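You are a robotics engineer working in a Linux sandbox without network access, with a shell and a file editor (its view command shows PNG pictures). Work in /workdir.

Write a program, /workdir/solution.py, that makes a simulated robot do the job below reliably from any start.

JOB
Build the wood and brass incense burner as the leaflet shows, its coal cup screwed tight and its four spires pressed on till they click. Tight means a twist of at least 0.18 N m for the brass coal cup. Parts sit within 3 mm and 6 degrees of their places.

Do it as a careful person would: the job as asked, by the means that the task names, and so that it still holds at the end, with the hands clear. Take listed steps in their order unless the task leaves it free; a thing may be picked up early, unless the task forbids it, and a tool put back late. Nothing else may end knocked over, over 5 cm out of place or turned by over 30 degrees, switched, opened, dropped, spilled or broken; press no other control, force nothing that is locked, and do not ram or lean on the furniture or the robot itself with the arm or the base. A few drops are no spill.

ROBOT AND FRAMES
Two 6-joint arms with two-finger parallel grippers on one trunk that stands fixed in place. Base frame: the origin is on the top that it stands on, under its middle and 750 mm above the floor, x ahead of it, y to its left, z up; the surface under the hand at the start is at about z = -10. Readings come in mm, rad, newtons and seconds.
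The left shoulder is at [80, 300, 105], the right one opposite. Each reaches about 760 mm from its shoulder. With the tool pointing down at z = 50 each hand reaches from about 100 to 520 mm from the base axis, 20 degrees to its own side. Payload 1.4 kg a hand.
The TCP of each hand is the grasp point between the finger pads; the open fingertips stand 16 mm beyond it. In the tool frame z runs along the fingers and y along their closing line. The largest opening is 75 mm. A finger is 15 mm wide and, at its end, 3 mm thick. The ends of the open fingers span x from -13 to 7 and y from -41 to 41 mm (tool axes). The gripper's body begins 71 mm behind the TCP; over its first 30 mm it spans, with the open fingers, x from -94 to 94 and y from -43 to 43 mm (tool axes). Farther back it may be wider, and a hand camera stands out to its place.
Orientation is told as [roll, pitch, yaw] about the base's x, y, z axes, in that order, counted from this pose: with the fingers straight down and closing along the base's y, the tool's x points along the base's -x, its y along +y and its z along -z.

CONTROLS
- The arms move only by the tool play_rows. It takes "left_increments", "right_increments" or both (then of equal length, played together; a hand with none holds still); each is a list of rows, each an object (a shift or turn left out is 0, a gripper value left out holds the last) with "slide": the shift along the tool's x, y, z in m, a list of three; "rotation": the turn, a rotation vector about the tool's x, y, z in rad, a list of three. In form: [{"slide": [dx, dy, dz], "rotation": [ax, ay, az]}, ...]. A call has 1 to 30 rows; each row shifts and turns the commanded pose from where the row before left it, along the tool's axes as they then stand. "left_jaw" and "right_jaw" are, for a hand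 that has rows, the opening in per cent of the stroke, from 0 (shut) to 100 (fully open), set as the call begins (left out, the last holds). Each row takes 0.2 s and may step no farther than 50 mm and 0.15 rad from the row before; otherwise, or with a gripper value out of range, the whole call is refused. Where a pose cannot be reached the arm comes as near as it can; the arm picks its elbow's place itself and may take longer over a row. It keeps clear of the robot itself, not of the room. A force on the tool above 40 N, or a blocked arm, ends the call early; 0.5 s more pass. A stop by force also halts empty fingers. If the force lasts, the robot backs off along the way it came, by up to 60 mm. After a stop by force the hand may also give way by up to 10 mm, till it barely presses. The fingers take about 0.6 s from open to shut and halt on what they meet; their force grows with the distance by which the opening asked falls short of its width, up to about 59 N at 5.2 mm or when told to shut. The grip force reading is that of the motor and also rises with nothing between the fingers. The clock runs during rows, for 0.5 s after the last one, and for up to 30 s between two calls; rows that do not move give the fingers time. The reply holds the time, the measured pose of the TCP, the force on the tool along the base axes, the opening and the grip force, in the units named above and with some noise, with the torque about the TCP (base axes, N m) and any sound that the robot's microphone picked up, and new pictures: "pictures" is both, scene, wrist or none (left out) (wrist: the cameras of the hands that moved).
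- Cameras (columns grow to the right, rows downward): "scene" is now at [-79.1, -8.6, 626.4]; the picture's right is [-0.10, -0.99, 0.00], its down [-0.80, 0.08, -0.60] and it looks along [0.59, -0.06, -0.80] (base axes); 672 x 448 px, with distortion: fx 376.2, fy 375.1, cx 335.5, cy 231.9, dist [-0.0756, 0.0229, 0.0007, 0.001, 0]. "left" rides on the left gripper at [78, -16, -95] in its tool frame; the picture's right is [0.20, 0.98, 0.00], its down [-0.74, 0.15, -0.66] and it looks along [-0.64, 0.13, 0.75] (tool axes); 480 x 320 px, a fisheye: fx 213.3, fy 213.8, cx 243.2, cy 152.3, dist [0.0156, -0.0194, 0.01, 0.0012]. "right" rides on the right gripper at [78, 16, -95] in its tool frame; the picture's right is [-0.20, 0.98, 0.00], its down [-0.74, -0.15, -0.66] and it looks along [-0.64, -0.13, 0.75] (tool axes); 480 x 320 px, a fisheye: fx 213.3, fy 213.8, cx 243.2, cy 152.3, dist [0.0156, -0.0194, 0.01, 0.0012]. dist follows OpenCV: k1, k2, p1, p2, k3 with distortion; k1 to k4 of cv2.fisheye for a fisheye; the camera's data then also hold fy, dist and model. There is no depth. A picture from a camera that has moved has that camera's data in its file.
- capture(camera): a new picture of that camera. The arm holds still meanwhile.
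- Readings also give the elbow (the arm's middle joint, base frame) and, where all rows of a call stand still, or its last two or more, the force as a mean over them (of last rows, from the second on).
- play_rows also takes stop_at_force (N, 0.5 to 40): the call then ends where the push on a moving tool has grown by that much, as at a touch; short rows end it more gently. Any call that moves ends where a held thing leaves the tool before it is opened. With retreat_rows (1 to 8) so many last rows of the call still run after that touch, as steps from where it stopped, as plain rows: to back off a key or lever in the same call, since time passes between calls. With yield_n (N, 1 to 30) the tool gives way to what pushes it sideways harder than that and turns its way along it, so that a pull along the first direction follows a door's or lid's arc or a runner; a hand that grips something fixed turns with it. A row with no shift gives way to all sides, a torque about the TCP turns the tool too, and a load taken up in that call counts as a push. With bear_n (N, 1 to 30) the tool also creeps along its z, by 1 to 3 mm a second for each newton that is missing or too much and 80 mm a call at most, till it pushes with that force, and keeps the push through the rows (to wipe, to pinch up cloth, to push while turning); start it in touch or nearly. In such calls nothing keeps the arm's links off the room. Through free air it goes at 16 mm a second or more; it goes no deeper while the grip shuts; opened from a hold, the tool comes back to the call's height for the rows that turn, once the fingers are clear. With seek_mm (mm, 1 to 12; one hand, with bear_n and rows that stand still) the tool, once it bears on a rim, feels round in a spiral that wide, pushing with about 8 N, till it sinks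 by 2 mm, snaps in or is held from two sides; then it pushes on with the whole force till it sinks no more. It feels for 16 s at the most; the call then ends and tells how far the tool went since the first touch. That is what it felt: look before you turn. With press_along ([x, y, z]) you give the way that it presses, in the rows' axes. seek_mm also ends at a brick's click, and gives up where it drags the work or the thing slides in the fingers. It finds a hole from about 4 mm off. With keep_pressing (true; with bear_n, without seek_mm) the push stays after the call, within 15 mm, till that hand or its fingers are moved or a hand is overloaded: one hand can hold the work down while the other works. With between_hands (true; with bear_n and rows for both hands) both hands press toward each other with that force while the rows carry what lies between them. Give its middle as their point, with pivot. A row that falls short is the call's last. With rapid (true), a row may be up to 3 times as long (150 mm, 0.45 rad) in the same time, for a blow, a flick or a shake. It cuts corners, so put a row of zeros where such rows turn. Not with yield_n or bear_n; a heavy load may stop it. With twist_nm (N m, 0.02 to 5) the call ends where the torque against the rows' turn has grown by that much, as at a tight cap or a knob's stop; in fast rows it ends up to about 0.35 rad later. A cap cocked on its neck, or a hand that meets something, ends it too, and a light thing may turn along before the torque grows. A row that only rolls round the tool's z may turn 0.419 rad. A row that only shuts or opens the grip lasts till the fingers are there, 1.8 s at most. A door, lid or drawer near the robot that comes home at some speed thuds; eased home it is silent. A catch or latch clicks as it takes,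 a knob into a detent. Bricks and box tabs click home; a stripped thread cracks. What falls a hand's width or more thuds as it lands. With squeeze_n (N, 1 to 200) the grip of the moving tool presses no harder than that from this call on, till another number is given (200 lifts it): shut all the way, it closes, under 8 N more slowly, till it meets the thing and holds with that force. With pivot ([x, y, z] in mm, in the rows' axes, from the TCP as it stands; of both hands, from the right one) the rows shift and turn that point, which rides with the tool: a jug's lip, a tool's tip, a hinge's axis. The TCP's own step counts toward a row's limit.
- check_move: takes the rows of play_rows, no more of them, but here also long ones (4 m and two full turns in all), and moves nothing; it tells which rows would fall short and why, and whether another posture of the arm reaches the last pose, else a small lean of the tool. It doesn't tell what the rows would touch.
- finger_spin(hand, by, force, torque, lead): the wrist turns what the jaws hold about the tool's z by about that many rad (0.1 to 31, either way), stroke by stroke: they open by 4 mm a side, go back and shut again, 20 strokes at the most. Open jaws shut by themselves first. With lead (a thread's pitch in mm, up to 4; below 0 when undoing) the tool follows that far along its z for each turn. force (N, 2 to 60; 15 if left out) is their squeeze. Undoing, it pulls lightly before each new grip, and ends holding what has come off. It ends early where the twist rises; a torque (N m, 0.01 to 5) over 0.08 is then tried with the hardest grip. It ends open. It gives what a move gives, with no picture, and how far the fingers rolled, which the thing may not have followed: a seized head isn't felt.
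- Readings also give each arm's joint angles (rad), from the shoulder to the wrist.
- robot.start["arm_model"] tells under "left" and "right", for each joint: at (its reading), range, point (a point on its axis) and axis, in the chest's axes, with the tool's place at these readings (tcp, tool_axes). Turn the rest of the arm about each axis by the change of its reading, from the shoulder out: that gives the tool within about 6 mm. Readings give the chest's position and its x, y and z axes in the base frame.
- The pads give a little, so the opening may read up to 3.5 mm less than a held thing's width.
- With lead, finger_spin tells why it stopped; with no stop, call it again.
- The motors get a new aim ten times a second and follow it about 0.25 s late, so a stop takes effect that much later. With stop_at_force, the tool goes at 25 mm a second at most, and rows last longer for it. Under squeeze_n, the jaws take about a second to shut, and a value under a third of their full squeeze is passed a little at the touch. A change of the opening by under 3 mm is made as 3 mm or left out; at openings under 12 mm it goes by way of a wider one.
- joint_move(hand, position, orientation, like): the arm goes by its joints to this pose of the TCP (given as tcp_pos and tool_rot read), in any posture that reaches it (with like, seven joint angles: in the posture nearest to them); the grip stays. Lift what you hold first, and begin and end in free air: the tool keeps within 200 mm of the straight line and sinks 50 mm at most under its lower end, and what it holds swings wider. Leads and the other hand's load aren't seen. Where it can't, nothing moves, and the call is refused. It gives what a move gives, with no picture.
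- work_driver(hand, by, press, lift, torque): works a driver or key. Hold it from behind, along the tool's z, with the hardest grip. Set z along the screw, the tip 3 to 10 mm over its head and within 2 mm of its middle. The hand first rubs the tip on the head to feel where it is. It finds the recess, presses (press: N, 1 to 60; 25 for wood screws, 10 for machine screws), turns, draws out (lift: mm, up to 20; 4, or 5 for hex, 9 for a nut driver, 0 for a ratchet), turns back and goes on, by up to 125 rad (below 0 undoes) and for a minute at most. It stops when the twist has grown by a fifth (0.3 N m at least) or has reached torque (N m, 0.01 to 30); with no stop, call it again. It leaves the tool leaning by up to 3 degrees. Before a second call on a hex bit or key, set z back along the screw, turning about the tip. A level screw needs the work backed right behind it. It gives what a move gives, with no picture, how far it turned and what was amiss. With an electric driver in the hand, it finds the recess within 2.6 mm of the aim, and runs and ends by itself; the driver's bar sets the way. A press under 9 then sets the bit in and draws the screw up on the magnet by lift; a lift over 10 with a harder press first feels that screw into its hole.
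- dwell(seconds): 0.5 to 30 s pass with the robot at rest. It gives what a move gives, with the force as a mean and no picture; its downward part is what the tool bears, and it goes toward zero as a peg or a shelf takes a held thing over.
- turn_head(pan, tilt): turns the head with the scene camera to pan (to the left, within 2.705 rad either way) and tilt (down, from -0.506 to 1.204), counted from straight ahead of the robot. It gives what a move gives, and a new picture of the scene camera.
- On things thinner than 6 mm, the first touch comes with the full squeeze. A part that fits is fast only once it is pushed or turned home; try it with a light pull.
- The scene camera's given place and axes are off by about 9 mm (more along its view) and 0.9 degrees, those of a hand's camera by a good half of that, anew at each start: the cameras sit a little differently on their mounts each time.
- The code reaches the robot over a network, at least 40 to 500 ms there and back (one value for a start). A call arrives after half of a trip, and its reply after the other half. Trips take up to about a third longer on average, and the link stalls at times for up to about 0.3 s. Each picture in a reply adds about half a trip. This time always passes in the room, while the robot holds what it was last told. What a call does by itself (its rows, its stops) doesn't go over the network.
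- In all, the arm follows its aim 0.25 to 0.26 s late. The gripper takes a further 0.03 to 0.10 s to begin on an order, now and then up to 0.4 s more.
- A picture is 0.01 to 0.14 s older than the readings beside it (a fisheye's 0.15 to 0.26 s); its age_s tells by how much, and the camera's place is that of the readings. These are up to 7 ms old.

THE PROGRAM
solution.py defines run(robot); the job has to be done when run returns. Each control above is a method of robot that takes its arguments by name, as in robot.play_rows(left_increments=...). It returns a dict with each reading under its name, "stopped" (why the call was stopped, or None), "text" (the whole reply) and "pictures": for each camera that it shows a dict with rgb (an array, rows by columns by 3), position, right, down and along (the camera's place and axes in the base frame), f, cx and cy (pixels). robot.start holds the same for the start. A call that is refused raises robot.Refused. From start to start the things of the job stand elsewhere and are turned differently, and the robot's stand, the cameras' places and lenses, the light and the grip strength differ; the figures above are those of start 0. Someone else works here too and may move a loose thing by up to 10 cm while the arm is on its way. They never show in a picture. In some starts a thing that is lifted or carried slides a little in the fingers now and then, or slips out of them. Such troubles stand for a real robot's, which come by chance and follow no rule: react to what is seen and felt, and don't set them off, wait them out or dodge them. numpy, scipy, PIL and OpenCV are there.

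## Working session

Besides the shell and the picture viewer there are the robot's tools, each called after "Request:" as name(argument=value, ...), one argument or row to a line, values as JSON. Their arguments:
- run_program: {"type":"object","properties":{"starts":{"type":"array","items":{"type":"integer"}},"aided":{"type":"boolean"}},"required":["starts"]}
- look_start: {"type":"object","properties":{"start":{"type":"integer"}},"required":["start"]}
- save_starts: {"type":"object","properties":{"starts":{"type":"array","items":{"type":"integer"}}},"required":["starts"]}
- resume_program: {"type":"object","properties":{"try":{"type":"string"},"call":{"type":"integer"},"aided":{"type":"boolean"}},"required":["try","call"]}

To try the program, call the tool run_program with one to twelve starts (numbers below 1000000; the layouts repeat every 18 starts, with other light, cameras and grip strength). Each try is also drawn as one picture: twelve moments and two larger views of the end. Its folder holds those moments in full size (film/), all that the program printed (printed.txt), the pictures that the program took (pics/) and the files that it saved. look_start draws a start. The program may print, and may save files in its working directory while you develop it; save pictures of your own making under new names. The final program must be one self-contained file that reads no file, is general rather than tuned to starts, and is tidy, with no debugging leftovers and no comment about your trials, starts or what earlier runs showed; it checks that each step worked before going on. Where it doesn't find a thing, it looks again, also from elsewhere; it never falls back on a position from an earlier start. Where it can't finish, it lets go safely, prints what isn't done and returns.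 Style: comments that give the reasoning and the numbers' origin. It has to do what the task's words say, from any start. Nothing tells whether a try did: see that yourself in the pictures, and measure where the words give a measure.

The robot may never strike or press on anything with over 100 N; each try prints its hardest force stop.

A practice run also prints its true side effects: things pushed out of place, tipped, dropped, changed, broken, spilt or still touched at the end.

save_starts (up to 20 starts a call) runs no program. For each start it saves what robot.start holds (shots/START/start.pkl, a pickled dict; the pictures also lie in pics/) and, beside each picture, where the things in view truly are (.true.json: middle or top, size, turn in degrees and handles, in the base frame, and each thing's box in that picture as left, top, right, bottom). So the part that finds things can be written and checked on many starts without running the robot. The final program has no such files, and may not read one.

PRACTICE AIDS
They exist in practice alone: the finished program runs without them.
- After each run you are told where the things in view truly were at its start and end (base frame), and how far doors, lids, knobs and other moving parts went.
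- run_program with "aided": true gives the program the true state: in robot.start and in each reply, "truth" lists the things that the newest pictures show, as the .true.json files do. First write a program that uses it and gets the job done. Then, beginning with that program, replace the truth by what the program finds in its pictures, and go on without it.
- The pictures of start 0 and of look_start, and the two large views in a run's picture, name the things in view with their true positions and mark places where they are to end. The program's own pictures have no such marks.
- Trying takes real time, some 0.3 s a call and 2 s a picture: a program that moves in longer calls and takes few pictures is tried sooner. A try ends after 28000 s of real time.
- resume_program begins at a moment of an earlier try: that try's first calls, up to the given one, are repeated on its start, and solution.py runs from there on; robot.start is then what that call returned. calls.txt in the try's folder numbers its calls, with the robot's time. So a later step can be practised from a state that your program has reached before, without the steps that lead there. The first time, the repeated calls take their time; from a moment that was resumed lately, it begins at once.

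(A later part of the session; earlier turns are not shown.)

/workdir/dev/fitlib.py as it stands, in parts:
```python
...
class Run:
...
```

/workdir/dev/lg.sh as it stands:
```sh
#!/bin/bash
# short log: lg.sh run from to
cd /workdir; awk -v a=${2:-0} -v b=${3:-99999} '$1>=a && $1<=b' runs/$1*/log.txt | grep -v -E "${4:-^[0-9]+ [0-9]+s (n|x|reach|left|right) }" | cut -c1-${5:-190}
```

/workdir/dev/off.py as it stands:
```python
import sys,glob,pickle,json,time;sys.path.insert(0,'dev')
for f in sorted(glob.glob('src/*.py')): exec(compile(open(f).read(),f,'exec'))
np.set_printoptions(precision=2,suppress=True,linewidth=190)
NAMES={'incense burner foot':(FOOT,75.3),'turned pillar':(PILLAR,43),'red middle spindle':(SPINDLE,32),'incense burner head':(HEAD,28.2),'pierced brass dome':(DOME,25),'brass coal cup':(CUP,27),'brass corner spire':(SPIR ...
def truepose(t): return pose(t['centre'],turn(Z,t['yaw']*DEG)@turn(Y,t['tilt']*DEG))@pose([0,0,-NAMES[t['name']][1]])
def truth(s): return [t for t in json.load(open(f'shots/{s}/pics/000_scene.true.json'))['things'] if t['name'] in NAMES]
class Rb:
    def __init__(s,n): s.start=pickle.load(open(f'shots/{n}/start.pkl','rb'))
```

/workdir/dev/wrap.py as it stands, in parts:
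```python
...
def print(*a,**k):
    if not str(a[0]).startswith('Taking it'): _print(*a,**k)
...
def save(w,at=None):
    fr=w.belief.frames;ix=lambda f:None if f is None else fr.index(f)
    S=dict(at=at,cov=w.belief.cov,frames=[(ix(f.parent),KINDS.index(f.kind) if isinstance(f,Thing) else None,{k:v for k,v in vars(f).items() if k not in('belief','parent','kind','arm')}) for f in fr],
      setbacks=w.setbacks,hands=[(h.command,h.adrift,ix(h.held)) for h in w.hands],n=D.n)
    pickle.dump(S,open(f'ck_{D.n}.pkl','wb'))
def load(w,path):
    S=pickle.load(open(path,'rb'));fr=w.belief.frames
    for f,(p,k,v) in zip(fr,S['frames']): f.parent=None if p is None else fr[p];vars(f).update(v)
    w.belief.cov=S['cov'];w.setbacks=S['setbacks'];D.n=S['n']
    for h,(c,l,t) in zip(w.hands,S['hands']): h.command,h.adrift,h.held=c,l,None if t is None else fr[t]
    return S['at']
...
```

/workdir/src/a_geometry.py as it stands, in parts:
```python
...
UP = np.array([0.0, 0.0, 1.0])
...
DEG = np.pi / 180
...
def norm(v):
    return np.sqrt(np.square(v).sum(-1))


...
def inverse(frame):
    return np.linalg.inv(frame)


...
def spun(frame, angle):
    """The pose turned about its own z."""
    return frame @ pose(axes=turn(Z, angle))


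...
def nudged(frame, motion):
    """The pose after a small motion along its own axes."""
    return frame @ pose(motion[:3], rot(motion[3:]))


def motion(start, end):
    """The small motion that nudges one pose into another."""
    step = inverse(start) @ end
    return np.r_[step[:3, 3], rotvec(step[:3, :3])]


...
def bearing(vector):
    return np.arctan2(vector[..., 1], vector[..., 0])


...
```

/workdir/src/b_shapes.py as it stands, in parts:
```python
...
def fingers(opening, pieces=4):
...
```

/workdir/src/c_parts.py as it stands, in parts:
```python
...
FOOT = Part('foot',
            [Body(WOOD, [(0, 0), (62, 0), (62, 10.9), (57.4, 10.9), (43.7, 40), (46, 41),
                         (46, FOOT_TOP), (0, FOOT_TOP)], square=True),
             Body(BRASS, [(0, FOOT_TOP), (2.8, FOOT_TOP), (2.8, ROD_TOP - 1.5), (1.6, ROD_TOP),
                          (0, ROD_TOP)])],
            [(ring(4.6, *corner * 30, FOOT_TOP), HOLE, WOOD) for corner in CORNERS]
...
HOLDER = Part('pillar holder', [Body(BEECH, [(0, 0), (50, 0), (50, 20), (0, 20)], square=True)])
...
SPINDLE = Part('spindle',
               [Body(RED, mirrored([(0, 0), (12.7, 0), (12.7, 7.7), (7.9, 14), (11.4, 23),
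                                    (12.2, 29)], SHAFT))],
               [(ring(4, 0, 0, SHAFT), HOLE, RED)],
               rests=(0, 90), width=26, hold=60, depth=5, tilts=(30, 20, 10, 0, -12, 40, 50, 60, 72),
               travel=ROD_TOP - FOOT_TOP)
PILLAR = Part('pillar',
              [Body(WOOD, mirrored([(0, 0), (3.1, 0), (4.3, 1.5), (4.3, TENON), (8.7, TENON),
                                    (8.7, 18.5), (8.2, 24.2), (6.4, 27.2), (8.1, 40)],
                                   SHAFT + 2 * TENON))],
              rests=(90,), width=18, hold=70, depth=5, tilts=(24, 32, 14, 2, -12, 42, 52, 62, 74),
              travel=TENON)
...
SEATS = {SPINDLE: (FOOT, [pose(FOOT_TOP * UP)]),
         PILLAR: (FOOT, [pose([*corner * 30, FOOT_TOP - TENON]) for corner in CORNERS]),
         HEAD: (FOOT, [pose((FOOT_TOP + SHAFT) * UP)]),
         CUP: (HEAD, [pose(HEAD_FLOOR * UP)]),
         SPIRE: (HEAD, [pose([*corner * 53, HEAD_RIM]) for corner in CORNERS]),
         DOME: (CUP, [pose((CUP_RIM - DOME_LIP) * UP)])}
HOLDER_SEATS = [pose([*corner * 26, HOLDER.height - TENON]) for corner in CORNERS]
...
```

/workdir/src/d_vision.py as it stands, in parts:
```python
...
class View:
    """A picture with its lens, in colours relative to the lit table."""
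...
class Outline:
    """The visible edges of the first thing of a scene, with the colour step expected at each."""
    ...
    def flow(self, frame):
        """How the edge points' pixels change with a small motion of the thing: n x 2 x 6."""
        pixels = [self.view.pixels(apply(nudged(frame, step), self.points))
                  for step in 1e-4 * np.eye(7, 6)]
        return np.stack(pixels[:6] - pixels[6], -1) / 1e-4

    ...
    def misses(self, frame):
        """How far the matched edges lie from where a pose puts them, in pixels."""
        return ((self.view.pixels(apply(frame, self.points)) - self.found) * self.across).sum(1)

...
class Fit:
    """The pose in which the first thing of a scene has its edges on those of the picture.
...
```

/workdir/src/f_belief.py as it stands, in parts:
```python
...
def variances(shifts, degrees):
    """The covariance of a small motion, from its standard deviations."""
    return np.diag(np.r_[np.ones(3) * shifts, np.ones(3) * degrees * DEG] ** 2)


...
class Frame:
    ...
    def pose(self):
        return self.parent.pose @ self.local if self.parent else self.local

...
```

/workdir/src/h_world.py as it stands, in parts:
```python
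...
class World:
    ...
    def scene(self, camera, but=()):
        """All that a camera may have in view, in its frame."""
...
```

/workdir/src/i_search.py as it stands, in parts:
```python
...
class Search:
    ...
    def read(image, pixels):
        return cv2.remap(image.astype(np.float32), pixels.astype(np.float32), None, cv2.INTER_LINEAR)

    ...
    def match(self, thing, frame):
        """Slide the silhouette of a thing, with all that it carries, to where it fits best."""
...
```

Request:
run_program(
  starts=[72,73,75,76,78,80,81,82,83,84,85,86],
  aided=true,
)

```text
start 72: the program ran to its end; ended at 614 s after 553 calls; force stops 0; side effects: none; picture: runs/053_start72/film.png
truly, at the start (base frame, mm): incense burner foot middle [413.0, -102.0, 66.0], turned -170.0 degrees; turned pillar middle [277.0, 87.0, 42.0], turned -111.0 degrees; turned pillar middle [258.0, 39.0, 42.0], turned -111.0 degrees; turned pillar middle [229.0, 106.0, 42.0], turned -111.0 degrees; turned pillar middle [210.0, 58.0, 42.0], turned -111.0 degrees; red middle spindle middle [366.0, 84.0, 22.0], turned -139.0 degrees; incense burner head middle [461.0, -376.0, 18.0], turned 179.0 degrees; pierced brass dome middle [296.0, -210.0, 15.0], turned -116.0 degrees; brass coal cup middle [469.0, -571.0, 17.0], turned -158.0 degrees; brass corner spire middle [430.0, 195.0, -2.0], turned 36.0 degrees; brass corner spire middle [381.0, 141.0, -2.0], turned -1.0 degrees; brass corner spire middle [352.0, 25.0, -2.0], turned 36.0 degrees; brass corner spire middle [261.0, -52.0, -2.0], turned -51.0 degrees; pillar holder middle [244.0, 73.0, 0.0], turned -111.0 degrees; leaflet middle [639.0, -33.0, 123.0], turned -94.0 degrees; tin of brass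 polish middle [703.0, -534.0, 4.0], turned -75.0 degrees
truly, at the end (base frame, mm): incense burner foot middle [403.0, -103.0, 66.0], turned -173.0 degrees; turned pillar middle [377.0, -87.0, 80.0], turned -71.0 degrees; turned pillar middle [355.0, 26.0, -1.0], turned 148.0 degrees; turned pillar middle [465.0, -169.0, -1.0], turned 106.0 degrees; turned pillar middle [497.0, -227.0, -1.0], turned -2.0 degrees; red middle spindle middle [403.0, -102.0, 76.0], turned 152.0 degrees; incense burner head middle [461.0, -376.0, 18.0], turned 179.0 degrees; pierced brass dome middle [296.0, -210.0, 15.0], turned -116.0 degrees; brass coal cup middle [469.0, -571.0, 17.0], turned -158.0 degrees; brass corner spire middle [430.0, 195.0, -2.0], turned 36.0 degrees; brass corner spire middle [381.0, 141.0, -2.0], turned -1.0 degrees; brass corner spire middle [336.0, 50.0, -2.0], turned -57.0 degrees; brass corner spire middle [261.0, -52.0, -2.0], turned -51.0 degrees
FAILURE done 551

start 73: the program ran to its end; ended at 477 s after 428 calls; force stops 0; side effects: none; picture: runs/053_start73/film.png
truly, at the start (base frame, mm): incense burner foot middle [307.0, -35.0, 70.0], turned 91.0 degrees; turned pillar middle [306.0, 137.0, 47.0], turned -78.0 degrees; turned pillar middle [317.0, 86.0, 47.0], turned -78.0 degrees; turned pillar middle [255.0, 126.0, 47.0], turned -78.0 degrees; turned pillar middle [266.0, 75.0, 47.0], turned -78.0 degrees; red middle spindle middle [104.0, 71.0, 27.0], turned 111.0 degrees; incense burner head middle [442.0, -320.0, 23.0], turned -3.0 degrees; pierced brass dome middle [493.0, -525.0, 20.0], turned -141.0 degrees; brass coal cup middle [266.0, -187.0, 22.0], turned -79.0 degrees; brass corner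 spire middle [454.0, -11.0, 3.0], turned 112.0 degrees; brass corner spire middle [445.0, 286.0, 3.0], turned 168.0 degrees; brass corner spire middle [412.0, 60.0, 3.0], turned 70.0 degrees; brass corner spire middle [476.0, 75.0, 3.0], turned 28.0 degrees; leaflet middle [625.0, 195.0, 128.0], turned -90.0 degrees; pillar holder middle [286.0, 106.0, 5.0], turned -78.0 degrees; tin of brass polish middle [723.0, -473.0, 9.0], turned -75.0 degrees
truly, at the end (base frame, mm): incense burner foot middle [316.0, -42.0, 70.0], turned 87.0 degrees; turned pillar middle [332.0, -68.0, 58.0], turned -89.0 degrees; turned pillar middle [504.0, -247.0, 4.0], turned 121.0 degrees; turned pillar middle [293.0, -18.0, 83.0], turned -82.0 degrees; turned pillar middle [416.0, 27.0, 4.0], turned 83.0 degrees; red middle spindle middle [315.0, -43.0, 81.0], turned 56.0 degrees; incense burner head middle [442.0, -320.0, 23.0], turned -3.0 degrees; pierced brass dome middle [493.0, -525.0, 20.0], turned -141.0 degrees; brass coal cup middle [266.0, -187.0, 22.0], turned -79.0 degrees; brass corner spire middle [454.0, -11.0, 3.0], turned 112.0 degrees; brass corner spire middle [445.0, 286.0, 3.0], turned 168.0 degrees; brass corner spire middle [416.0, 59.0, 2.0], turned -20.0 degrees; brass corner spire middle [476.0, 75.0, 3.0], turned 28.0 degrees
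FAILURE done 426

start 75: the program ran to its end; ended at 605 s after 512 calls; force stops 0; side effects: mab pillar0 on the floor; picture: runs/053_start75/film.png
truly, at the start (base frame, mm): incense burner foot middle [400.0, -187.0, 68.0], turned -49.0 degrees; turned pillar middle [319.0, 62.0, 44.0], turned -94.0 degrees; turned pillar middle [315.0, 10.0, 44.0], turned -94.0 degrees; turned pillar middle [267.0, 65.0, 44.0], turned -94.0 degrees; turned pillar middle [263.0, 13.0, 44.0], turned -94.0 degrees; red middle spindle middle [319.0, 199.0, 24.0], turned 106.0 degrees; incense burner head middle [420.0, -475.0, 20.0], turned -151.0 degrees; pierced brass dome middle [229.0, -454.0, 17.0], turned 36.0 degrees; brass coal cup middle [472.0, -336.0, 19.0], turned 154.0 degrees; brass corner spire middle [166.0, -53.0, 0.0], turned 111.0 degrees; brass corner spire middle [261.0, 263.0, 0.0], turned 152.0 degrees; brass corner spire middle [199.0, 52.0, 0.0], turned -92.0 degrees; brass corner spire middle [380.0, 114.0, 0.0], turned 7.0 degrees; leaflet middle [552.0, 135.0, 125.0], turned -90.0 degrees; pillar holder middle [291.0, 37.0, 2.0], turned -94.0 degrees; tin of brass polish middle [667.0, -586.0, 6.0], turned -81.0 degrees
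truly, at the end (base frame, mm): incense burner foot middle [394.0, -202.0, 68.0], turned -53.0 degrees; turned pillar middle [796.0, -122.0, -739.0], turned 110.0 degrees; turned pillar middle [521.0, -194.0, 1.0], turned -74.0 degrees; turned pillar middle [443.0, -304.0, 1.0], turned -170.0 degrees; turned pillar middle [361.0, -198.0, 80.0], turned 138.0 degrees; red middle spindle middle [394.0, -203.0, 78.0], turned 55.0 degrees; incense burner head middle [420.0, -475.0, 20.0], turned -151.0 degrees; pierced brass dome middle [229.0, -454.0, 17.0], turned 36.0 degrees; brass coal cup middle [472.0, -336.0, 19.0], turned 154.0 degrees; brass corner spire middle [166.0, -53.0, 0.0], turned 111.0 degrees; brass corner spire middle [261.0, 263.0, 0.0], turned 152.0 degrees; brass corner spire middle [199.0, 52.0, 0.0], turned -92.0 degrees; brass corner spire middle [380.0, 114.0, 0.0], turned 7.0 degrees
FAILURE done 510

start 76: the program ran to its end; ended at 549 s after 425 calls; force stops 0; side effects: none; picture: runs/053_start76/film.png
truly, at the start (base frame, mm): incense burner foot middle [284.0, -118.0, 73.0], turned 11.0 degrees; turned pillar middle [373.0, 164.0, 50.0], turned -90.0 degrees; turned pillar middle [373.0, 112.0, 50.0], turned -90.0 degrees; turned pillar middle [321.0, 164.0, 50.0], turned -90.0 degrees; turned pillar middle [321.0, 112.0, 50.0], turned -90.0 degrees; red middle spindle middle [359.0, 292.0, 30.0], turned -28.0 degrees; incense burner head middle [249.0, -399.0, 26.0], turned -147.0 degrees; pierced brass dome middle [513.0, -202.0, 23.0], turned 109.0 degrees; brass coal cup middle [522.0, -103.0, 25.0], turned 49.0 degrees; brass corner spire middle [335.0, -11.0, 6.0], turned -158.0 degrees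; brass corner spire middle [323.0, 239.0, 6.0], turned 90.0 degrees; brass corner spire middle [158.0, 38.0, 6.0], turned 113.0 degrees; brass corner spire middle [310.0, 316.0, 6.0], turned 32.0 degrees; pillar holder middle [347.0, 138.0, 8.0], turned -90.0 degrees; leaflet middle [597.0, 206.0, 131.0], turned -107.0 degrees; tin of brass polish middle [647.0, -496.0, 12.0], turned -84.0 degrees
truly, at the end (base frame, mm): incense burner foot middle [282.0, -131.0, 73.0], turned 11.0 degrees; turned pillar middle [42.0, -73.0, 7.0], turned 109.0 degrees; turned pillar middle [245.0, 1.0, 7.0], turned -90.0 degrees; turned pillar middle [80.0, -187.0, 7.0], turned -114.0 degrees; turned pillar middle [449.0, -70.0, 7.0], turned 137.0 degrees; red middle spindle middle [283.0, -130.0, 84.0], turned -97.0 degrees; incense burner head middle [249.0, -399.0, 26.0], turned -147.0 degrees; pierced brass dome middle [513.0, -202.0, 23.0], turned 109.0 degrees; brass coal cup middle [522.0, -103.0, 25.0], turned 49.0 degrees; brass corner spire middle [335.0, -11.0, 6.0], turned -158.0 degrees; brass corner spire middle [323.0, 239.0, 6.0], turned 90.0 degrees; brass corner spire middle [158.0, 38.0, 6.0], turned 113.0 degrees; brass corner spire middle [310.0, 316.0, 6.0], turned 32.0 degrees
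FAILURE done 423

start 78: the program ran to its end; ended at 599 s after 492 calls; force stops 0; side effects: none; picture: runs/053_start78/film.png
truly, at the start (base frame, mm): incense burner foot middle [202.0, -214.0, 74.0], turned 9.0 degrees; turned pillar middle [285.0, -26.0, 50.0], turned -126.0 degrees; turned pillar middle [255.0, -68.0, 50.0], turned -126.0 degrees; turned pillar middle [243.0, 5.0, 50.0], turned -126.0 degrees; turned pillar middle [213.0, -37.0, 50.0], turned -126.0 degrees; red middle spindle middle [244.0, 178.0, 30.0], turned 57.0 degrees; incense burner head middle [219.0, -447.0, 26.0], turned 48.0 degrees; pierced brass dome middle [388.0, -369.0, 23.0], turned 91.0 degrees; brass coal cup middle [378.0, -598.0, 25.0], turned -150.0 degrees; brass corner spire middle [395.0, 8.0, 6.0], turned -96.0 degrees; brass corner spire middle [351.0, -289.0, 6.0], turned 31.0 degrees; brass corner spire middle [365.0, -193.0, 6.0], turned 103.0 degrees; brass corner spire middle [52.0, 80.0, 6.0], turned -15.0 degrees; pillar holder middle [249.0, -31.0, 8.0], turned -126.0 degrees; leaflet middle [654.0, -87.0, 131.0], turned -100.0 degrees; black cake of wool middle [665.0, 624.0, 28.0], turned -93.0 degrees
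truly, at the end (base frame, mm): incense burner foot middle [213.0, -209.0, 74.0], turned 7.0 degrees; turned pillar middle [188.0, -202.0, 61.0], turned 138.0 degrees; turned pillar middle [262.0, -382.0, 7.0], turned -105.0 degrees; turned pillar middle [172.0, -177.0, 86.0], turned -118.0 degrees; turned pillar middle [187.0, -242.0, 84.0], turned -93.0 degrees; red middle spindle middle [214.0, -209.0, 84.0], turned 63.0 degrees; incense burner head middle [219.0, -447.0, 26.0], turned 48.0 degrees; pierced brass dome middle [388.0, -369.0, 23.0], turned 91.0 degrees; brass coal cup middle [378.0, -598.0, 25.0], turned -150.0 degrees; brass corner spire middle [395.0, 8.0, 6.0], turned -96.0 degrees; brass corner spire middle [351.0, -289.0, 6.0], turned 31.0 degrees; brass corner spire middle [365.0, -193.0, 6.0], turned 103.0 degrees; brass corner spire middle [52.0, 80.0, 6.0], turned -15.0 degrees
FAILURE done 490

start 80: the program ran to its end; ended at 791 s after 614 calls; force stops 0; side effects: none; picture: runs/053_start80/film.png
truly, at the start (base frame, mm): incense burner foot middle [389.0, -7.0, 65.0], turned -6.0 degrees; turned pillar middle [194.0, 145.0, 42.0], turned -90.0 degrees; turned pillar middle [194.0, 93.0, 42.0], turned -90.0 degrees; turned pillar middle [142.0, 145.0, 42.0], turned -90.0 degrees; turned pillar middle [142.0, 93.0, 42.0], turned -90.0 degrees; red middle spindle middle [234.0, -99.0, 22.0], turned -93.0 degrees; incense burner head middle [262.0, -363.0, 18.0], turned -102.0 degrees; pierced brass dome middle [388.0, -146.0, 15.0], turned 141.0 degrees; brass coal cup middle [141.0, -205.0, 17.0], turned 91.0 degrees; brass corner spire middle [267.0, 363.0, -2.0], turned -80.0 degrees; brass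 corner spire middle [265.0, 119.0, -2.0], turned -35.0 degrees; brass corner spire middle [208.0, 253.0, -2.0], turned -78.0 degrees; brass corner spire middle [256.0, 425.0, -2.0], turned 18.0 degrees; tin of brass polish middle [629.0, -435.0, 4.0], turned -81.0 degrees; pillar holder middle [168.0, 119.0, 0.0], turned -90.0 degrees; leaflet middle [609.0, 33.0, 123.0], turned -94.0 degrees
truly, at the end (base frame, mm): incense burner foot middle [377.0, 1.0, 65.0], turned -2.0 degrees; turned pillar middle [207.0, 142.0, 43.0], turned -93.0 degrees; turned pillar middle [349.0, -7.0, 52.0], turned -119.0 degrees; turned pillar middle [423.0, -95.0, -1.0], turned -122.0 degrees; turned pillar middle [348.0, 33.0, 76.0], turned -39.0 degrees; red middle spindle middle [377.0, 2.0, 76.0], turned -87.0 degrees; incense burner head middle [262.0, -363.0, 18.0], turned -102.0 degrees; pierced brass dome middle [388.0, -146.0, 15.0], turned 141.0 degrees; brass coal cup middle [141.0, -205.0, 17.0], turned 91.0 degrees; brass corner spire middle [267.0, 363.0, -2.0], turned -80.0 degrees; brass corner spire middle [265.0, 119.0, -2.0], turned -35.0 degrees; brass corner spire middle [208.0, 253.0, -2.0], turned -78.0 degrees; brass corner spire middle [256.0, 425.0, -2.0], turned 18.0 degrees
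FAILURE done 612

start 81: the program ran to its end; ended at 544 s after 451 calls; force stops 0; side effects: none; picture: runs/053_start81/film.png
truly, at the start (base frame, mm): incense burner foot middle [376.0, 10.0, 74.0], turned -66.0 degrees; turned pillar middle [117.0, 88.0, 51.0], turned -40.0 degrees; turned pillar middle [157.0, 55.0, 51.0], turned -40.0 degrees; turned pillar middle [84.0, 48.0, 51.0], turned -40.0 degrees; turned pillar middle [124.0, 15.0, 51.0], turned -40.0 degrees; red middle spindle middle [176.0, 314.0, 31.0], turned -116.0 degrees; incense burner head middle [548.0, -158.0, 27.0], turned 101.0 degrees; pierced brass dome middle [325.0, -165.0, 24.0], turned -109.0 degrees; brass coal cup middle [323.0, -345.0, 26.0], turned 158.0 degrees; brass corner spire middle [270.0, 82.0, 6.0], turned -108.0 degrees; brass corner spire middle [259.0, 211.0, 6.0], turned -43.0 degrees; brass corner spire middle [242.0, -94.0, 6.0], turned 175.0 degrees; brass corner spire middle [199.0, -17.0, 6.0], turned -164.0 degrees; leaflet middle [480.0, 261.0, 132.0], turned -43.0 degrees; pillar holder middle [121.0, 51.0, 9.0], turned -40.0 degrees
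truly, at the end (base frame, mm): incense burner foot middle [384.0, 4.0, 74.0], turned -60.0 degrees; turned pillar middle [387.0, 99.0, 8.0], turned -85.0 degrees; turned pillar middle [373.0, -36.0, 85.0], turned -4.0 degrees; turned pillar middle [330.0, 7.0, 89.0], turned -163.0 degrees; turned pillar middle [509.0, 23.0, 8.0], turned -93.0 degrees; red middle spindle middle [385.0, 4.0, 85.0], turned 179.0 degrees; incense burner head middle [548.0, -158.0, 27.0], turned 101.0 degrees; pierced brass dome middle [325.0, -165.0, 24.0], turned -109.0 degrees; brass coal cup middle [323.0, -345.0, 26.0], turned 158.0 degrees; brass corner spire middle [270.0, 82.0, 6.0], turned -108.0 degrees; brass corner spire middle [259.0, 211.0, 6.0], turned -43.0 degrees; brass corner spire middle [242.0, -94.0, 6.0], turned 175.0 degrees; brass corner spire middle [199.0, -17.0, 6.0], turned -164.0 degrees; leaflet middle [480.0, 261.0, 132.0], turned -43.0 degrees
FAILURE done 449

start 82: the program ran to its end; ended at 542 s after 370 calls; force stops 0; side effects: none; picture: runs/053_start82/film.png
truly, at the start (base frame, mm): incense burner foot middle [417.0, 29.0, 67.0], turned 135.0 degrees; turned pillar middle [288.0, 268.0, 44.0], turned -87.0 degrees; turned pillar middle [291.0, 216.0, 44.0], turned -87.0 degrees; turned pillar middle [236.0, 265.0, 44.0], turned -87.0 degrees; turned pillar middle [239.0, 213.0, 44.0], turned -87.0 degrees; red middle spindle middle [422.0, 283.0, 24.0], turned 8.0 degrees; incense burner head middle [189.0, -150.0, 20.0], turned 141.0 degrees; pierced brass dome middle [489.0, -208.0, 17.0], turned -119.0 degrees; brass coal cup middle [231.0, -346.0, 19.0], turned 96.0 degrees; brass corner spire middle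 [280.0, 56.0, -1.0], turned -171.0 degrees; brass corner spire middle [510.0, 264.0, -1.0], turned 69.0 degrees; brass corner spire middle [259.0, 448.0, -1.0], turned -1.0 degrees; pillar holder middle [263.0, 240.0, 2.0], turned -87.0 degrees; leaflet middle [668.0, 116.0, 124.0], turned -82.0 degrees; tin of brass polish middle [713.0, -394.0, 6.0], turned -74.0 degrees
truly, at the end (base frame, mm): incense burner foot middle [433.0, 33.0, 67.0], turned 139.0 degrees; turned pillar middle [508.0, -160.0, 1.0], turned -93.0 degrees; turned pillar middle [431.0, 67.0, 79.0], turned 151.0 degrees; turned pillar middle [375.0, 31.0, 80.0], turned -99.0 degrees; turned pillar middle [435.0, -9.0, 78.0], turned -163.0 degrees; red middle spindle middle [433.0, 33.0, 78.0], turned 5.0 degrees; incense burner head middle [189.0, -150.0, 20.0], turned 141.0 degrees; pierced brass dome middle [488.0, -209.0, 17.0], turned -119.0 degrees; brass coal cup middle [231.0, -346.0, 19.0], turned 96.0 degrees; brass corner spire middle [280.0, 56.0, -1.0], turned -171.0 degrees; brass corner spire middle [510.0, 264.0, -1.0], turned 69.0 degrees; brass corner spire middle [259.0, 448.0, -1.0], turned -1.0 degrees; pillar holder middle [263.0, 240.0, 2.0], turned -87.0 degrees
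FAILURE done 368

start 83: the program ran to its end; ended at 458 s after 433 calls; force stops 0; side effects: mab pillar1 on the floor; picture: runs/053_start83/film.png
truly, at the start (base frame, mm): incense burner foot middle [330.0, -54.0, 68.0], turned -92.0 degrees; turned pillar middle [411.0, 221.0, 45.0], turned -95.0 degrees; turned pillar middle [407.0, 169.0, 45.0], turned -95.0 degrees; turned pillar middle [360.0, 226.0, 45.0], turned -95.0 degrees; turned pillar middle [355.0, 174.0, 45.0], turned -95.0 degrees; red middle spindle middle [405.0, 72.0, 25.0], turned 114.0 degrees; incense burner head middle [290.0, -259.0, 21.0], turned 165.0 degrees; pierced brass dome middle [424.0, -299.0, 18.0], turned 14.0 degrees; brass coal cup middle [556.0, -406.0, 20.0], turned 88.0 degrees; brass corner spire middle [504.0, 188.0, 1.0], turned 94.0 degrees; brass corner spire middle [133.0, 163.0, 1.0], turned 171.0 degrees; brass corner spire middle [191.0, 4.0, 1.0], turned -21.0 degrees; brass corner spire middle [459.0, 32.0, 1.0], turned 5.0 degrees; pillar holder middle [383.0, 197.0, 3.0], turned -95.0 degrees; tin of brass polish middle [679.0, -486.0, 7.0], turned -79.0 degrees; leaflet middle [685.0, 72.0, 126.0], turned -95.0 degrees
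truly, at the end (base frame, mm): incense burner foot middle [320.0, -55.0, 68.0], turned -93.0 degrees; turned pillar middle [448.0, -132.0, 2.0], turned -14.0 degrees; turned pillar middle [338.0, 67.0, 2.0], turned -169.0 degrees; turned pillar middle [351.0, -27.0, 79.0], turned -174.0 degrees; red middle spindle middle [320.0, -54.0, 79.0], turned 99.0 degrees; incense burner head middle [290.0, -259.0, 21.0], turned 165.0 degrees; pierced brass dome middle [424.0, -299.0, 18.0], turned 14.0 degrees; brass coal cup middle [556.0, -406.0, 20.0], turned 88.0 degrees; brass corner spire middle [504.0, 188.0, 1.0], turned 94.0 degrees; brass corner spire middle [133.0, 163.0, 1.0], turned 171.0 degrees; brass corner spire middle [191.0, 4.0, 1.0], turned -21.0 degrees; brass corner spire middle [459.0, 32.0, 1.0], turned 5.0 degrees
FAILURE done 431

start 84: the program ran to its end; ended at 523 s after 526 calls; force stops 0; side effects: none; picture: runs/053_start84/film.png
truly, at the start (base frame, mm): incense burner foot middle [323.0, -90.0, 67.0], turned -40.0 degrees; turned pillar middle [289.0, 120.0, 44.0], turned -75.0 degrees; turned pillar middle [303.0, 70.0, 44.0], turned -75.0 degrees; turned pillar middle [239.0, 107.0, 44.0], turned -75.0 degrees; turned pillar middle [252.0, 57.0, 44.0], turned -75.0 degrees; red middle spindle middle [542.0, 37.0, 24.0], turned 15.0 degrees; incense burner head middle [430.0, -285.0, 20.0], turned 104.0 degrees; pierced brass dome middle [210.0, -510.0, 17.0], turned 173.0 degrees; brass coal cup middle [298.0, -312.0, 19.0], turned -178.0 degrees; brass corner spire middle [198.0, 217.0, -1.0], turned 6.0 degrees; brass corner spire middle [221.0, 273.0, -1.0], turned 111.0 degrees; brass corner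 spire middle [391.0, 25.0, -1.0], turned 142.0 degrees; brass corner spire middle [454.0, -74.0, -1.0], turned -132.0 degrees; pillar holder middle [271.0, 88.0, 2.0], turned -75.0 degrees; leaflet middle [702.0, -33.0, 125.0], turned -94.0 degrees; tin of brass polish middle [662.0, -574.0, 6.0], turned -82.0 degrees
truly, at the end (base frame, mm): incense burner foot middle [316.0, -84.0, 67.0], turned -35.0 degrees; turned pillar middle [477.0, -136.0, 1.0], turned -172.0 degrees; turned pillar middle [234.0, -11.0, 1.0], turned -137.0 degrees; turned pillar middle [130.0, -345.0, 1.0], turned 36.0 degrees; turned pillar middle [275.0, -92.0, 78.0], turned -24.0 degrees; red middle spindle middle [317.0, -84.0, 78.0], turned 37.0 degrees; incense burner head middle [430.0, -285.0, 20.0], turned 104.0 degrees; pierced brass dome middle [210.0, -510.0, 17.0], turned 173.0 degrees; brass coal cup middle [298.0, -312.0, 19.0], turned -178.0 degrees; brass corner spire middle [198.0, 217.0, -1.0], turned 6.0 degrees; brass corner spire middle [221.0, 273.0, -1.0], turned 111.0 degrees; brass corner spire middle [391.0, 25.0, -1.0], turned 142.0 degrees; brass corner spire middle [454.0, -74.0, -1.0], turned -132.0 degrees
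FAILURE done 524

start 85: the program ran to its end; ended at 386 s after 365 calls; force stops 0; side effects: none; picture: runs/053_start85/film.png
truly, at the start (base frame, mm): incense burner foot middle [318.0, -120.0, 67.0], turned 89.0 degrees; turned pillar middle [390.0, 105.0, 43.0], turned -102.0 degrees; turned pillar middle [379.0, 54.0, 43.0], turned -102.0 degrees; turned pillar middle [339.0, 116.0, 43.0], turned -102.0 degrees; turned pillar middle [328.0, 65.0, 43.0], turned -102.0 degrees; red middle spindle middle [206.0, 294.0, 23.0], turned -27.0 degrees; incense burner head middle [249.0, -355.0, 19.0], turned 78.0 degrees; pierced brass dome middle [381.0, -395.0, 16.0], turned 0.0 degrees; brass coal cup middle [396.0, -297.0, 18.0], turned 6.0 degrees; brass corner spire middle [244.0, 192.0, -1.0], turned 0.0 degrees; brass corner spire middle [307.0, 224.0, -1.0], turned 53.0 degrees; brass corner spire middle [454.0, 96.0, -1.0], turned 130.0 degrees; brass corner spire middle [135.0, -26.0, -1.0], turned 89.0 degrees; pillar holder middle [359.0, 85.0, 1.0], turned -102.0 degrees; leaflet middle [638.0, 37.0, 124.0], turned -84.0 degrees; tin of brass polish middle [649.0, -583.0, 5.0], turned -80.0 degrees
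truly, at the end (base frame, mm): incense burner foot middle [332.0, -138.0, 67.0], turned 101.0 degrees; turned pillar middle [275.0, 29.0, 0.0], turned 103.0 degrees; turned pillar middle [474.0, 113.0, 0.0], turned 17.0 degrees; turned pillar middle [217.0, -186.0, 0.0], turned -98.0 degrees; turned pillar middle [366.0, -312.0, 0.0], turned -17.0 degrees; red middle spindle middle [332.0, -137.0, 77.0], turned -90.0 degrees; incense burner head middle [249.0, -355.0, 19.0], turned 78.0 degrees; pierced brass dome middle [381.0, -395.0, 16.0], turned 0.0 degrees; brass coal cup middle [396.0, -297.0, 18.0], turned 6.0 degrees; brass corner spire middle [244.0, 192.0, -1.0], turned 0.0 degrees; brass corner spire middle [307.0, 224.0, -1.0], turned 53.0 degrees; brass corner spire middle [454.0, 96.0, -1.0], turned 130.0 degrees; brass corner spire middle [135.0, -26.0, -1.0], turned 89.0 degrees
FAILURE done 363

start 86: the program ran to its end; ended at 587 s after 588 calls; force stops 0; side effects: none; picture: runs/053_start86/film.png
truly, at the start (base frame, mm): incense burner foot middle [399.0, 91.0, 71.0], turned 2.0 degrees; turned pillar middle [250.0, 219.0, 47.0], turned -97.0 degrees; turned pillar middle [243.0, 168.0, 47.0], turned -97.0 degrees; turned pillar middle [198.0, 226.0, 47.0], turned -97.0 degrees; turned pillar middle [192.0, 174.0, 47.0], turned -97.0 degrees; red middle spindle middle [394.0, -47.0, 27.0], turned 172.0 degrees; incense burner head middle [260.0, -188.0, 23.0], turned 93.0 degrees; pierced brass dome middle [191.0, 12.0, 20.0], turned -178.0 degrees; brass coal cup middle [125.0, -199.0, 22.0], turned -115.0 degrees; brass corner spire middle [290.0, 59.0, 3.0], turned 104.0 degrees; brass corner spire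 middle [411.0, 246.0, 3.0], turned 90.0 degrees; brass corner spire middle [404.0, 379.0, 3.0], turned 145.0 degrees; brass corner spire middle [111.0, 181.0, 3.0], turned -123.0 degrees; pillar holder middle [221.0, 197.0, 5.0], turned -97.0 degrees; leaflet middle [638.0, 177.0, 128.0], turned -99.0 degrees; tin of brass polish middle [660.0, -398.0, 9.0], turned -81.0 degrees
truly, at the end (base frame, mm): incense burner foot middle [391.0, 86.0, 71.0], turned 3.0 degrees; turned pillar middle [493.0, 86.0, 4.0], turned 35.0 degrees; turned pillar middle [493.0, 151.0, 4.0], turned 126.0 degrees; turned pillar middle [368.0, 66.0, 85.0], turned -57.0 degrees; turned pillar middle [388.0, 233.0, 4.0], turned -135.0 degrees; red middle spindle middle [391.0, 86.0, 81.0], turned 165.0 degrees; incense burner head middle [260.0, -188.0, 23.0], turned 93.0 degrees; pierced brass dome middle [191.0, 12.0, 20.0], turned -178.0 degrees; brass coal cup middle [125.0, -199.0, 22.0], turned -115.0 degrees; brass corner spire middle [290.0, 59.0, 3.0], turned 104.0 degrees; brass corner spire middle [412.0, 246.0, 3.0], turned 0.0 degrees; brass corner spire middle [404.0, 379.0, 3.0], turned 145.0 degrees; brass corner spire middle [111.0, 181.0, 3.0], turned -123.0 degrees
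FAILURE done 586
```

```bash
cd /workdir && python3 - <<'E'
import glob,pickle,numpy as np,collections
T=[]
for d in sorted(glob.glob('runs/053_*')):
    t=pickle.load(open(d+'/exp.pkl','rb'))[1];T+=t
    print(d[-2:],'|'.join(l.split('TRIALS')[1].strip() for l in open(d+'/log.txt') if 'TRIALS' in l))
T=np.array(T);k,H,A,t0,z,t1,t2,sx,sy=T.T;F=t2>3
def tab(name,key,m=None):
    m=np.ones(len(T),bool) if m is None else m
    print(name,*[f'{v:g}:{F[m&(key==v)].sum()}/{(m&(key==v)).sum()}' for v in np.unique(key[m])])
tab('first',t0,k==0);m=k>0;tab('tilt',t0,m);tab('H',H,m);tab('z',z,m);tab('A',A,m);tab('abs',(A+np.degrees(np.arctan2(sy,sx))).round()%360,m);tab('seat',sx*2+sy,m);tab('k',k)
print(list(zip(t1[F].astype(int),t2[F].astype(int))).__repr__().replace('np.int64','').replace('(','').replace(')','').replace(', ',' '));print(t1[~F].max())
E
```

```text
72 0@0 2@1 2@1 1@5 3@1 2@2 2@2 1@7 2@3>20|0@1 2@3 2@1 2@1 2@4 1@2 2@3>99|1@1 2@5 2@4>99|0@1 1@4 2@6>4
73 0@1 2@3 2@3 1@5>99|0@1 2@5 1@1 1@1 1@2>5|0@2 2@1>21|1@2 1@1 1@1 2@1>14
75 1@1 2@1 2@4 2@0 2@1 1@2 1@5 2@3>7|0@0 1@3 2@3 2@7 M|0@0 2@2>20|0@1 2@7 4@1 2@8 2@0 1@2>14
76 1@2 2@5 1@4 2@9>24|0@1 1@3>13|0@2 1@8>1 0@1 1@2 1@2 2@8>99|0@2 1@4 2@5>99
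78 0@0 2@5>99|0@1 2@1 1@8 6@3 0@0 4@1>17|0@0 2@2 1@4 2@4 2@0 2@0 1@2 2@0>99|0@0 2@5>1 3@1 2@2>14
80 99@1>99|1@1 1@6 2@6 1@1 1@5 1@1 2@8>12|0@1 3@9 1@6>1 M|1@2 1@5 1@2 1@5 2@1>99
81 0@1 1@1 2@8 1@4 1@1 2@1 2@8 2@6>99|0@1 2@6 2@11>99|0@1 2@2>6|0@1 3@1>24
82 0@1 2@1 2@1 1@1 1@8>8|0@1 3@7>19|0@1 1@4>14|0@1 1@1>23
83 0@1 1@3 1@2 2@1>99|0@2 2@9 2@3 2@5 1@2>19|0@1 1@9>99|0@1 2@3 1@2 2@6 1@6 1@8>99
84 0@1 2@8 2@2 2@8 2@1 2@2 2@1 2@9 2@9|1@2 1@7>99|1@2 2@5 1@7 2@1 2@6 1@12>2 2@4 4@6 1@9|1@1 2@4>8
85 0@1 1@4 2@3>99|0@0 1@1>99|0@1 1@8>4|0@1 2@10 1@5 1@5>99
86 0@0 1@1 1@1 2@5 2@1 2@5 1@1 2@1>99|0@0 1@5 2@5 1@0 2@5>99|0@1 1@0 2@2 2@7>99|1@1 1@8 2@8 1@0 1@7>18
first 0:0/37 1:0/10 99:1/1
tilt 0:0/2 1:15/63 2:25/84 3:2/5 4:1/3 6:0/1
H 0:7/40 1.5:11/39 4:11/42 7:14/37
z 0:1/9 1:9/39 2:6/20 3:5/14 4:3/13 5:5/21 6:2/10 7:4/8 8:5/14 9:2/7 10:0/1 11:1/1 12:0/1
A 0:7/19 45:5/25 90:4/19 135:8/26 180:5/19 225:4/17 270:4/17 315:6/16
abs 0:10/26 45:7/18 90:1/17 135:3/22 180:7/15 225:5/19 270:5/26 315:5/15
seat -90:12/31 -30:10/34 30:11/42 90:10/51
k 0:1/48 1:14/47 2:5/33 3:7/27 4:6/19 5:4/13 6:2/9 7:4/7 8:1/3
[20 20 99 99 1 99 11 4 2 99 2 5 21 21 14 14 7 7 1 20 14 14 24 24 13 13 6 99 5 99 27 99 17 17 99 99 14 14 99 99 12 12 1 99 99 99 99 99 6 6 24 24 2 8 19 19 14 14 23 23 99 99 19 19 4 99 2 99 99 99 4 8 1 99 99 99 7 4 7 99 99 99 9 99 2 99 8 18]
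12.0
```

```bash
cd /workdir && export OMP_NUM_THREADS=1; cat > dev/df.py <<'E'
exec(open('dev/fitlib.py').read())
import re
def diff(va,vb,scene,start,prior,mean=np.zeros(6)):
    """pose in a, given the pose in b (scene[0])"""
    o=Outline(vb,scene);Fb=scene[0][1];o.match(Fb,2);mb=o.misses(Fb);sb=o.strength*o.trust*(abs(mb)<1.2);o.view=va;F=start
    for r in (4,3,2,2,2):
        o.match(F,r);e=o.misses(F)-mb;J=np.einsum('np,npi->ni',o.across,o.flow(F));w=sb*o.strength/.2**2/(1+(e/(r/4))**2)**2
        P=inverse(prior);C=inverse(J.T*w@J+P);F=nudged(F,-C@(J.T*w@e+P@motion(start,F)))
    return F,C
rows=[]
for d in sorted(glob.glob('runs/053_*')):
    R=Run(d[5:]);pairs,trials=pickle.load(open(d+'/exp.pkl','rb'));s=d[-2:]
    for name,a,b,F,B,Tl,oa,ob in pairs:
        if name not in('grasp','rel0'): continue
        va,vb=View(R.pics[a]),View(R.pics[b]);K=HOLDER if name=='grasp' else FOOT
        rest=[(fingers(oa),Tl),(fingers(ob),Tl)]+([(SPINDLE.shape,B@SEATS[SPINDLE][1][0])] if K is FOOT else [])
        Bb=Fit(vb,[(K.shape,B),(PILLAR.shape,F)]+rest,variances(1,.3)).frame
        Ba,_=diff(va,vb,[(K.shape,Bb),(PILLAR.shape,F)]+rest,Bb,variances(1,.3))
        seat=min(HOLDER_SEATS if K is HOLDER else SEATS[PILLAR][1],key=lambda s:norm((B@s-F)[:3,3]))
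        h=bearing((inverse(B)@Tl)[:3,1])-np.pi/2;seat=spun(seat,h)
        fb=Fit(vb,[(PILLAR.shape,Bb@seat),(K.shape,Bb)]+rest,variances([.3,.3,.3],[.3,.3,.01])).frame
        bel=inverse(seat)@inverse(B)@F;z=bel[2,3] if K is FOOT else 0
        ref=Ba@inverse(Bb)@fb
        Fa,C=diff(va,vb,[(PILLAR.shape,fb),(K.shape,Bb)]+rest,ref@pose(z*UP),variances([.25,.25,1.5 if K is FOOT else .3],[2,2,.01]))
        m=motion(ref,Fa);ln=np.array([m[4],-m[3]])/DEG
        s+=f" {'|G' if K is HOLDER else 'R'}{ln[0]:+.1f},{ln[1]:+.1f}"+(f"[{bel[0,2]/DEG:+.1f},{bel[1,2]/DEG:+.1f}]" if K is FOOT else '')
        rows.append([int(d[-2:]),K is FOOT,*ln,*bel[:2,2]/DEG,*np.sqrt(C.diagonal()[[4,3]])/DEG,m[2],z,np.sign(inverse(Tl)[1,3])])
    print(s)
r=np.array(rows);np.save('/tmp/df.npy',r)
for k in(0,1):
    q=r[(r[:,1]==k)&(abs(r[:,2:4]).max(1)<3)];print(k,q[:,2:].mean(0),q[:,2:].std(0),'err',(q[:,2:4]-q[:,4:6]).mean(0),(q[:,2:4]-q[:,4:6]).std(0))
E
python3 dev/df.py; bash dev/lg.sh 053_start80 40 110 "zzz" 200 | grep -v -E " (n|x|reach) " | head -30
```

```text
72 |G-0.1,-0.3 R+0.7,-0.0[-0.4,-0.0] |G+0.2,+1.2 R+0.1,+0.1[-0.4,+0.1] |G+0.6,+0.1 R-0.5,-0.1[-0.6,+0.2] |G+0.1,+0.3 R-0.4,-0.1[-0.2,-0.1]
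73 |G+0.2,-0.5 R+0.1,+0.1[-0.3,-0.1] |G+0.2,+0.5 R+0.2,+0.0[-0.2,-0.0] |G+0.5,-1.3 R-0.0,+0.0[-0.0,+0.3] |G-0.1,-0.6 R+0.8,-0.2[+0.2,-0.2]
75 |G+0.1,+1.1 R+0.8,-0.1[+0.0,+0.2] |G+0.1,+1.2 R-0.5,-0.1[-0.4,+0.1] |G+0.0,-0.9 R+0.6,-0.2[+0.1,-0.1] |G+0.3,+0.5 R+0.3,+0.1[-0.3,-0.1]
76 |G+0.3,+0.4 R-0.4,+0.2[+0.1,+0.1] |G+0.2,+0.4 R-0.1,-0.3[+0.2,-0.0] |G+0.2,-1.0 R+1.0,-0.1[-0.0,-0.3] |G-0.1,-0.6 R+0.2,-0.3[+0.2,-0.1]
78 |G-0.0,-0.5 R+0.1,-0.1[+0.0,-0.3] |G+0.1,+0.3 R+0.0,-0.4[-0.4,+0.0] |G-0.0,+1.2 R+0.0,+0.0[-0.2,-0.0] |G+0.6,+0.2 R-0.1,-0.0[-0.2,+0.0]
80 |G+0.4,+0.6 |G+0.2,+0.7 R-0.2,+0.0[-0.2,+0.1] |G+0.3,+0.1 R+0.2,-0.0[+0.1,-0.1] |G-0.0,-0.0 R-0.4,-0.8[-0.1,-1.2]
81 |G+0.4,+0.2 R+0.7,+0.2[-0.0,+0.1] |G+0.1,+0.5 R+0.1,-0.2[-0.1,+0.2] |G+0.4,-0.8 R-0.4,-0.1[-0.4,+0.2] |G+0.5,+0.7 R-0.1,-0.2[+0.0,+0.0]
82 |G+1.0,+0.4 R+0.9,+0.2[-0.0,-0.0] |G-0.2,-0.7 R-0.2,+0.3[+0.1,-0.1] |G+0.4,+1.2 R+0.1,-0.1[-0.3,-0.1] |G+0.4,+0.7 R-0.2,-0.4[-0.1,-0.1]
83 |G+0.6,-1.3 R-0.2,-0.1[+0.1,-0.1] |G+0.4,+0.5 R+0.4,+0.0[-0.4,-0.1] |G+0.2,-1.3 R+0.4,-0.0[+0.1,-0.1] |G+0.0,+0.3 R+0.1,-0.0[-0.6,+0.0]
84 |G+0.0,+0.7 R+0.6,-0.1[-0.2,-0.0] |G-0.2,+0.2 R+0.7,-0.1[-0.1,-0.1] |G+0.3,-0.3 R+0.8,+0.2[+0.2,+0.0] |G+0.1,+1.0 R+0.5,-0.1[+0.2,-0.1]
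85 |G+0.1,+1.1 R-0.2,+0.2[-0.0,+0.1] |G+0.3,+0.7 R+0.1,-0.2[+0.1,+0.2] |G+0.1,+0.7 R+0.2,+0.2[-0.1,-0.0] |G+0.4,+0.9 R+0.1,-0.1[-0.3,-0.1]
86 |G-0.0,+0.6 R-0.1,+0.0[-0.3,-0.1] |G-0.1,+0.4 R-0.1,-0.2[-0.1,-0.3] |G+0.3,+0.5 R+0.6,+0.1[+0.1,-0.3] |G-0.5,+0.3 R+1.5,+0.1[+0.5,-0.3]
0 [0.2  0.22 1.18 0.04 0.31 0.13 0.01 0.   0.12] [0.26 0.69 8.19 0.37 0.26 0.28 0.14 0.   0.99] err [-0.99  0.19] [8.22 0.76]
1 [ 0.18 -0.06 -0.1  -0.06  0.4   0.12  0.14  0.35  0.11] [0.44 0.19 0.22 0.22 0.12 0.04 0.51 0.95 0.99] err [ 0.29 -0.  ] [0.41 0.21]
40 66s lowered None off [ 0.8 -0.2 92.1] [-0.8 -1.8 0. ] push [ 1.3 -1.2 -4.2] tz -10 20 F [ 1.6 -0.5 -4.3] w 23.6
41 66s   pic13 l: foot+75(1.6,0.4) spind+72(0.0,0.2)
49 74s lower off [ 0.1 0.5 100.7] [-0.1 0.1 -0.1] push [-0.2 0.2 0.6] tz -19 60 F [ 1.1 -1. 2.4] w 23.6 sd [ 1.9 1.6 1.8 0.4 0.6 14. ]
53 80s lowered None off [ 1.1 0.4 92.1] [-0.5 -1.4 -0. ] push [ 1. -1.2 -3.4] tz -2 0 F [-0.4 -0.2 -5.4] w 23.6
54 80s   pic14 l: foot+74(0.7,0.1) spind+73(0.0,0.0)
59 86s lower off [ -0.5 -0.1 101.1] [ 0. 0.1 -0. ] push [-0. -0. 0.1] tz -4 50 F [ 0.7 -2. 2.8] w 23.6 sd [ 1.7 1.4 1.6 0.4 0.5 14. ]
63 91s lowered None off [ 0.3 -0.8 92. ] [-0.7 -1.7 -0.1] push [ 1.3 -1.2 -4. ] tz -14 10 F [-0.4 0.1 -4.9] w 23.6
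64 91s   pic15 l: foot+74(1.2,0.4) spind+71(0.0,0.0)
67 95s lower off [ -0.1 -0.4 100.2] [-0. -0.1 -0. ] push [ 0.1 -0.1 -0.6] tz 9 -10 F [ 1. -1.7 1. ] w 23.6 sd [ 1.6 1.3 1.5 0.4 0.5 14. ]
71 101s lowered None off [ 0.2 -1.1 92.2] [-0.6 -1.6 0. ] push [ 1.3 -1.3 -4.5] tz -17 -10 F [-2.2 1.2 -7.1] w 23.6
72 101s   pic16 l: foot+76(0.7,0.8) spind+75(0.0,0.0)
81 110s lower off [ 1.3 -0.1 103.7] [-0.2 -0.8 -0.1] push [-0.3 0.2 0.4] tz 14 20 F [-2.3 2.2 -2.5] w 23.6 sd [ 1.5 1.4 1.3 0.4 0.5 14. ]
90 123s lowered None off [ 0.9 0. 95.8] [-0.2 -0.4 -0. ] push [ 0.2 -0.2 -3.4] tz -19 20 F [ 0.5 -0.1 -2.5] w 23.6
91 123s   pic17 l: foot+84(1.5,0.8) spind+74(0.0,0.0)
100 132s lower off [ 0.2 0. 101.1] [-0.2 -0.1 -0.1] push [0.2 0.1 0. ] tz 32 30 F [-1.9 1.8 -1.2] w 23.6 sd [ 1.3 1.2 1.1 0.4 0.5 14. ]
107 142s lowered None off [ 0.6 0.5 96.4] [-0.1 -0.3 0.1] push [ 0.4 -0.5 -3.6] tz 18 30 F [ 1.2 -1.4 -1.7] w 23.6
108 142s   pic18 l: foot+85(0.4,0.4) spind+76(0.0,0.1)
```

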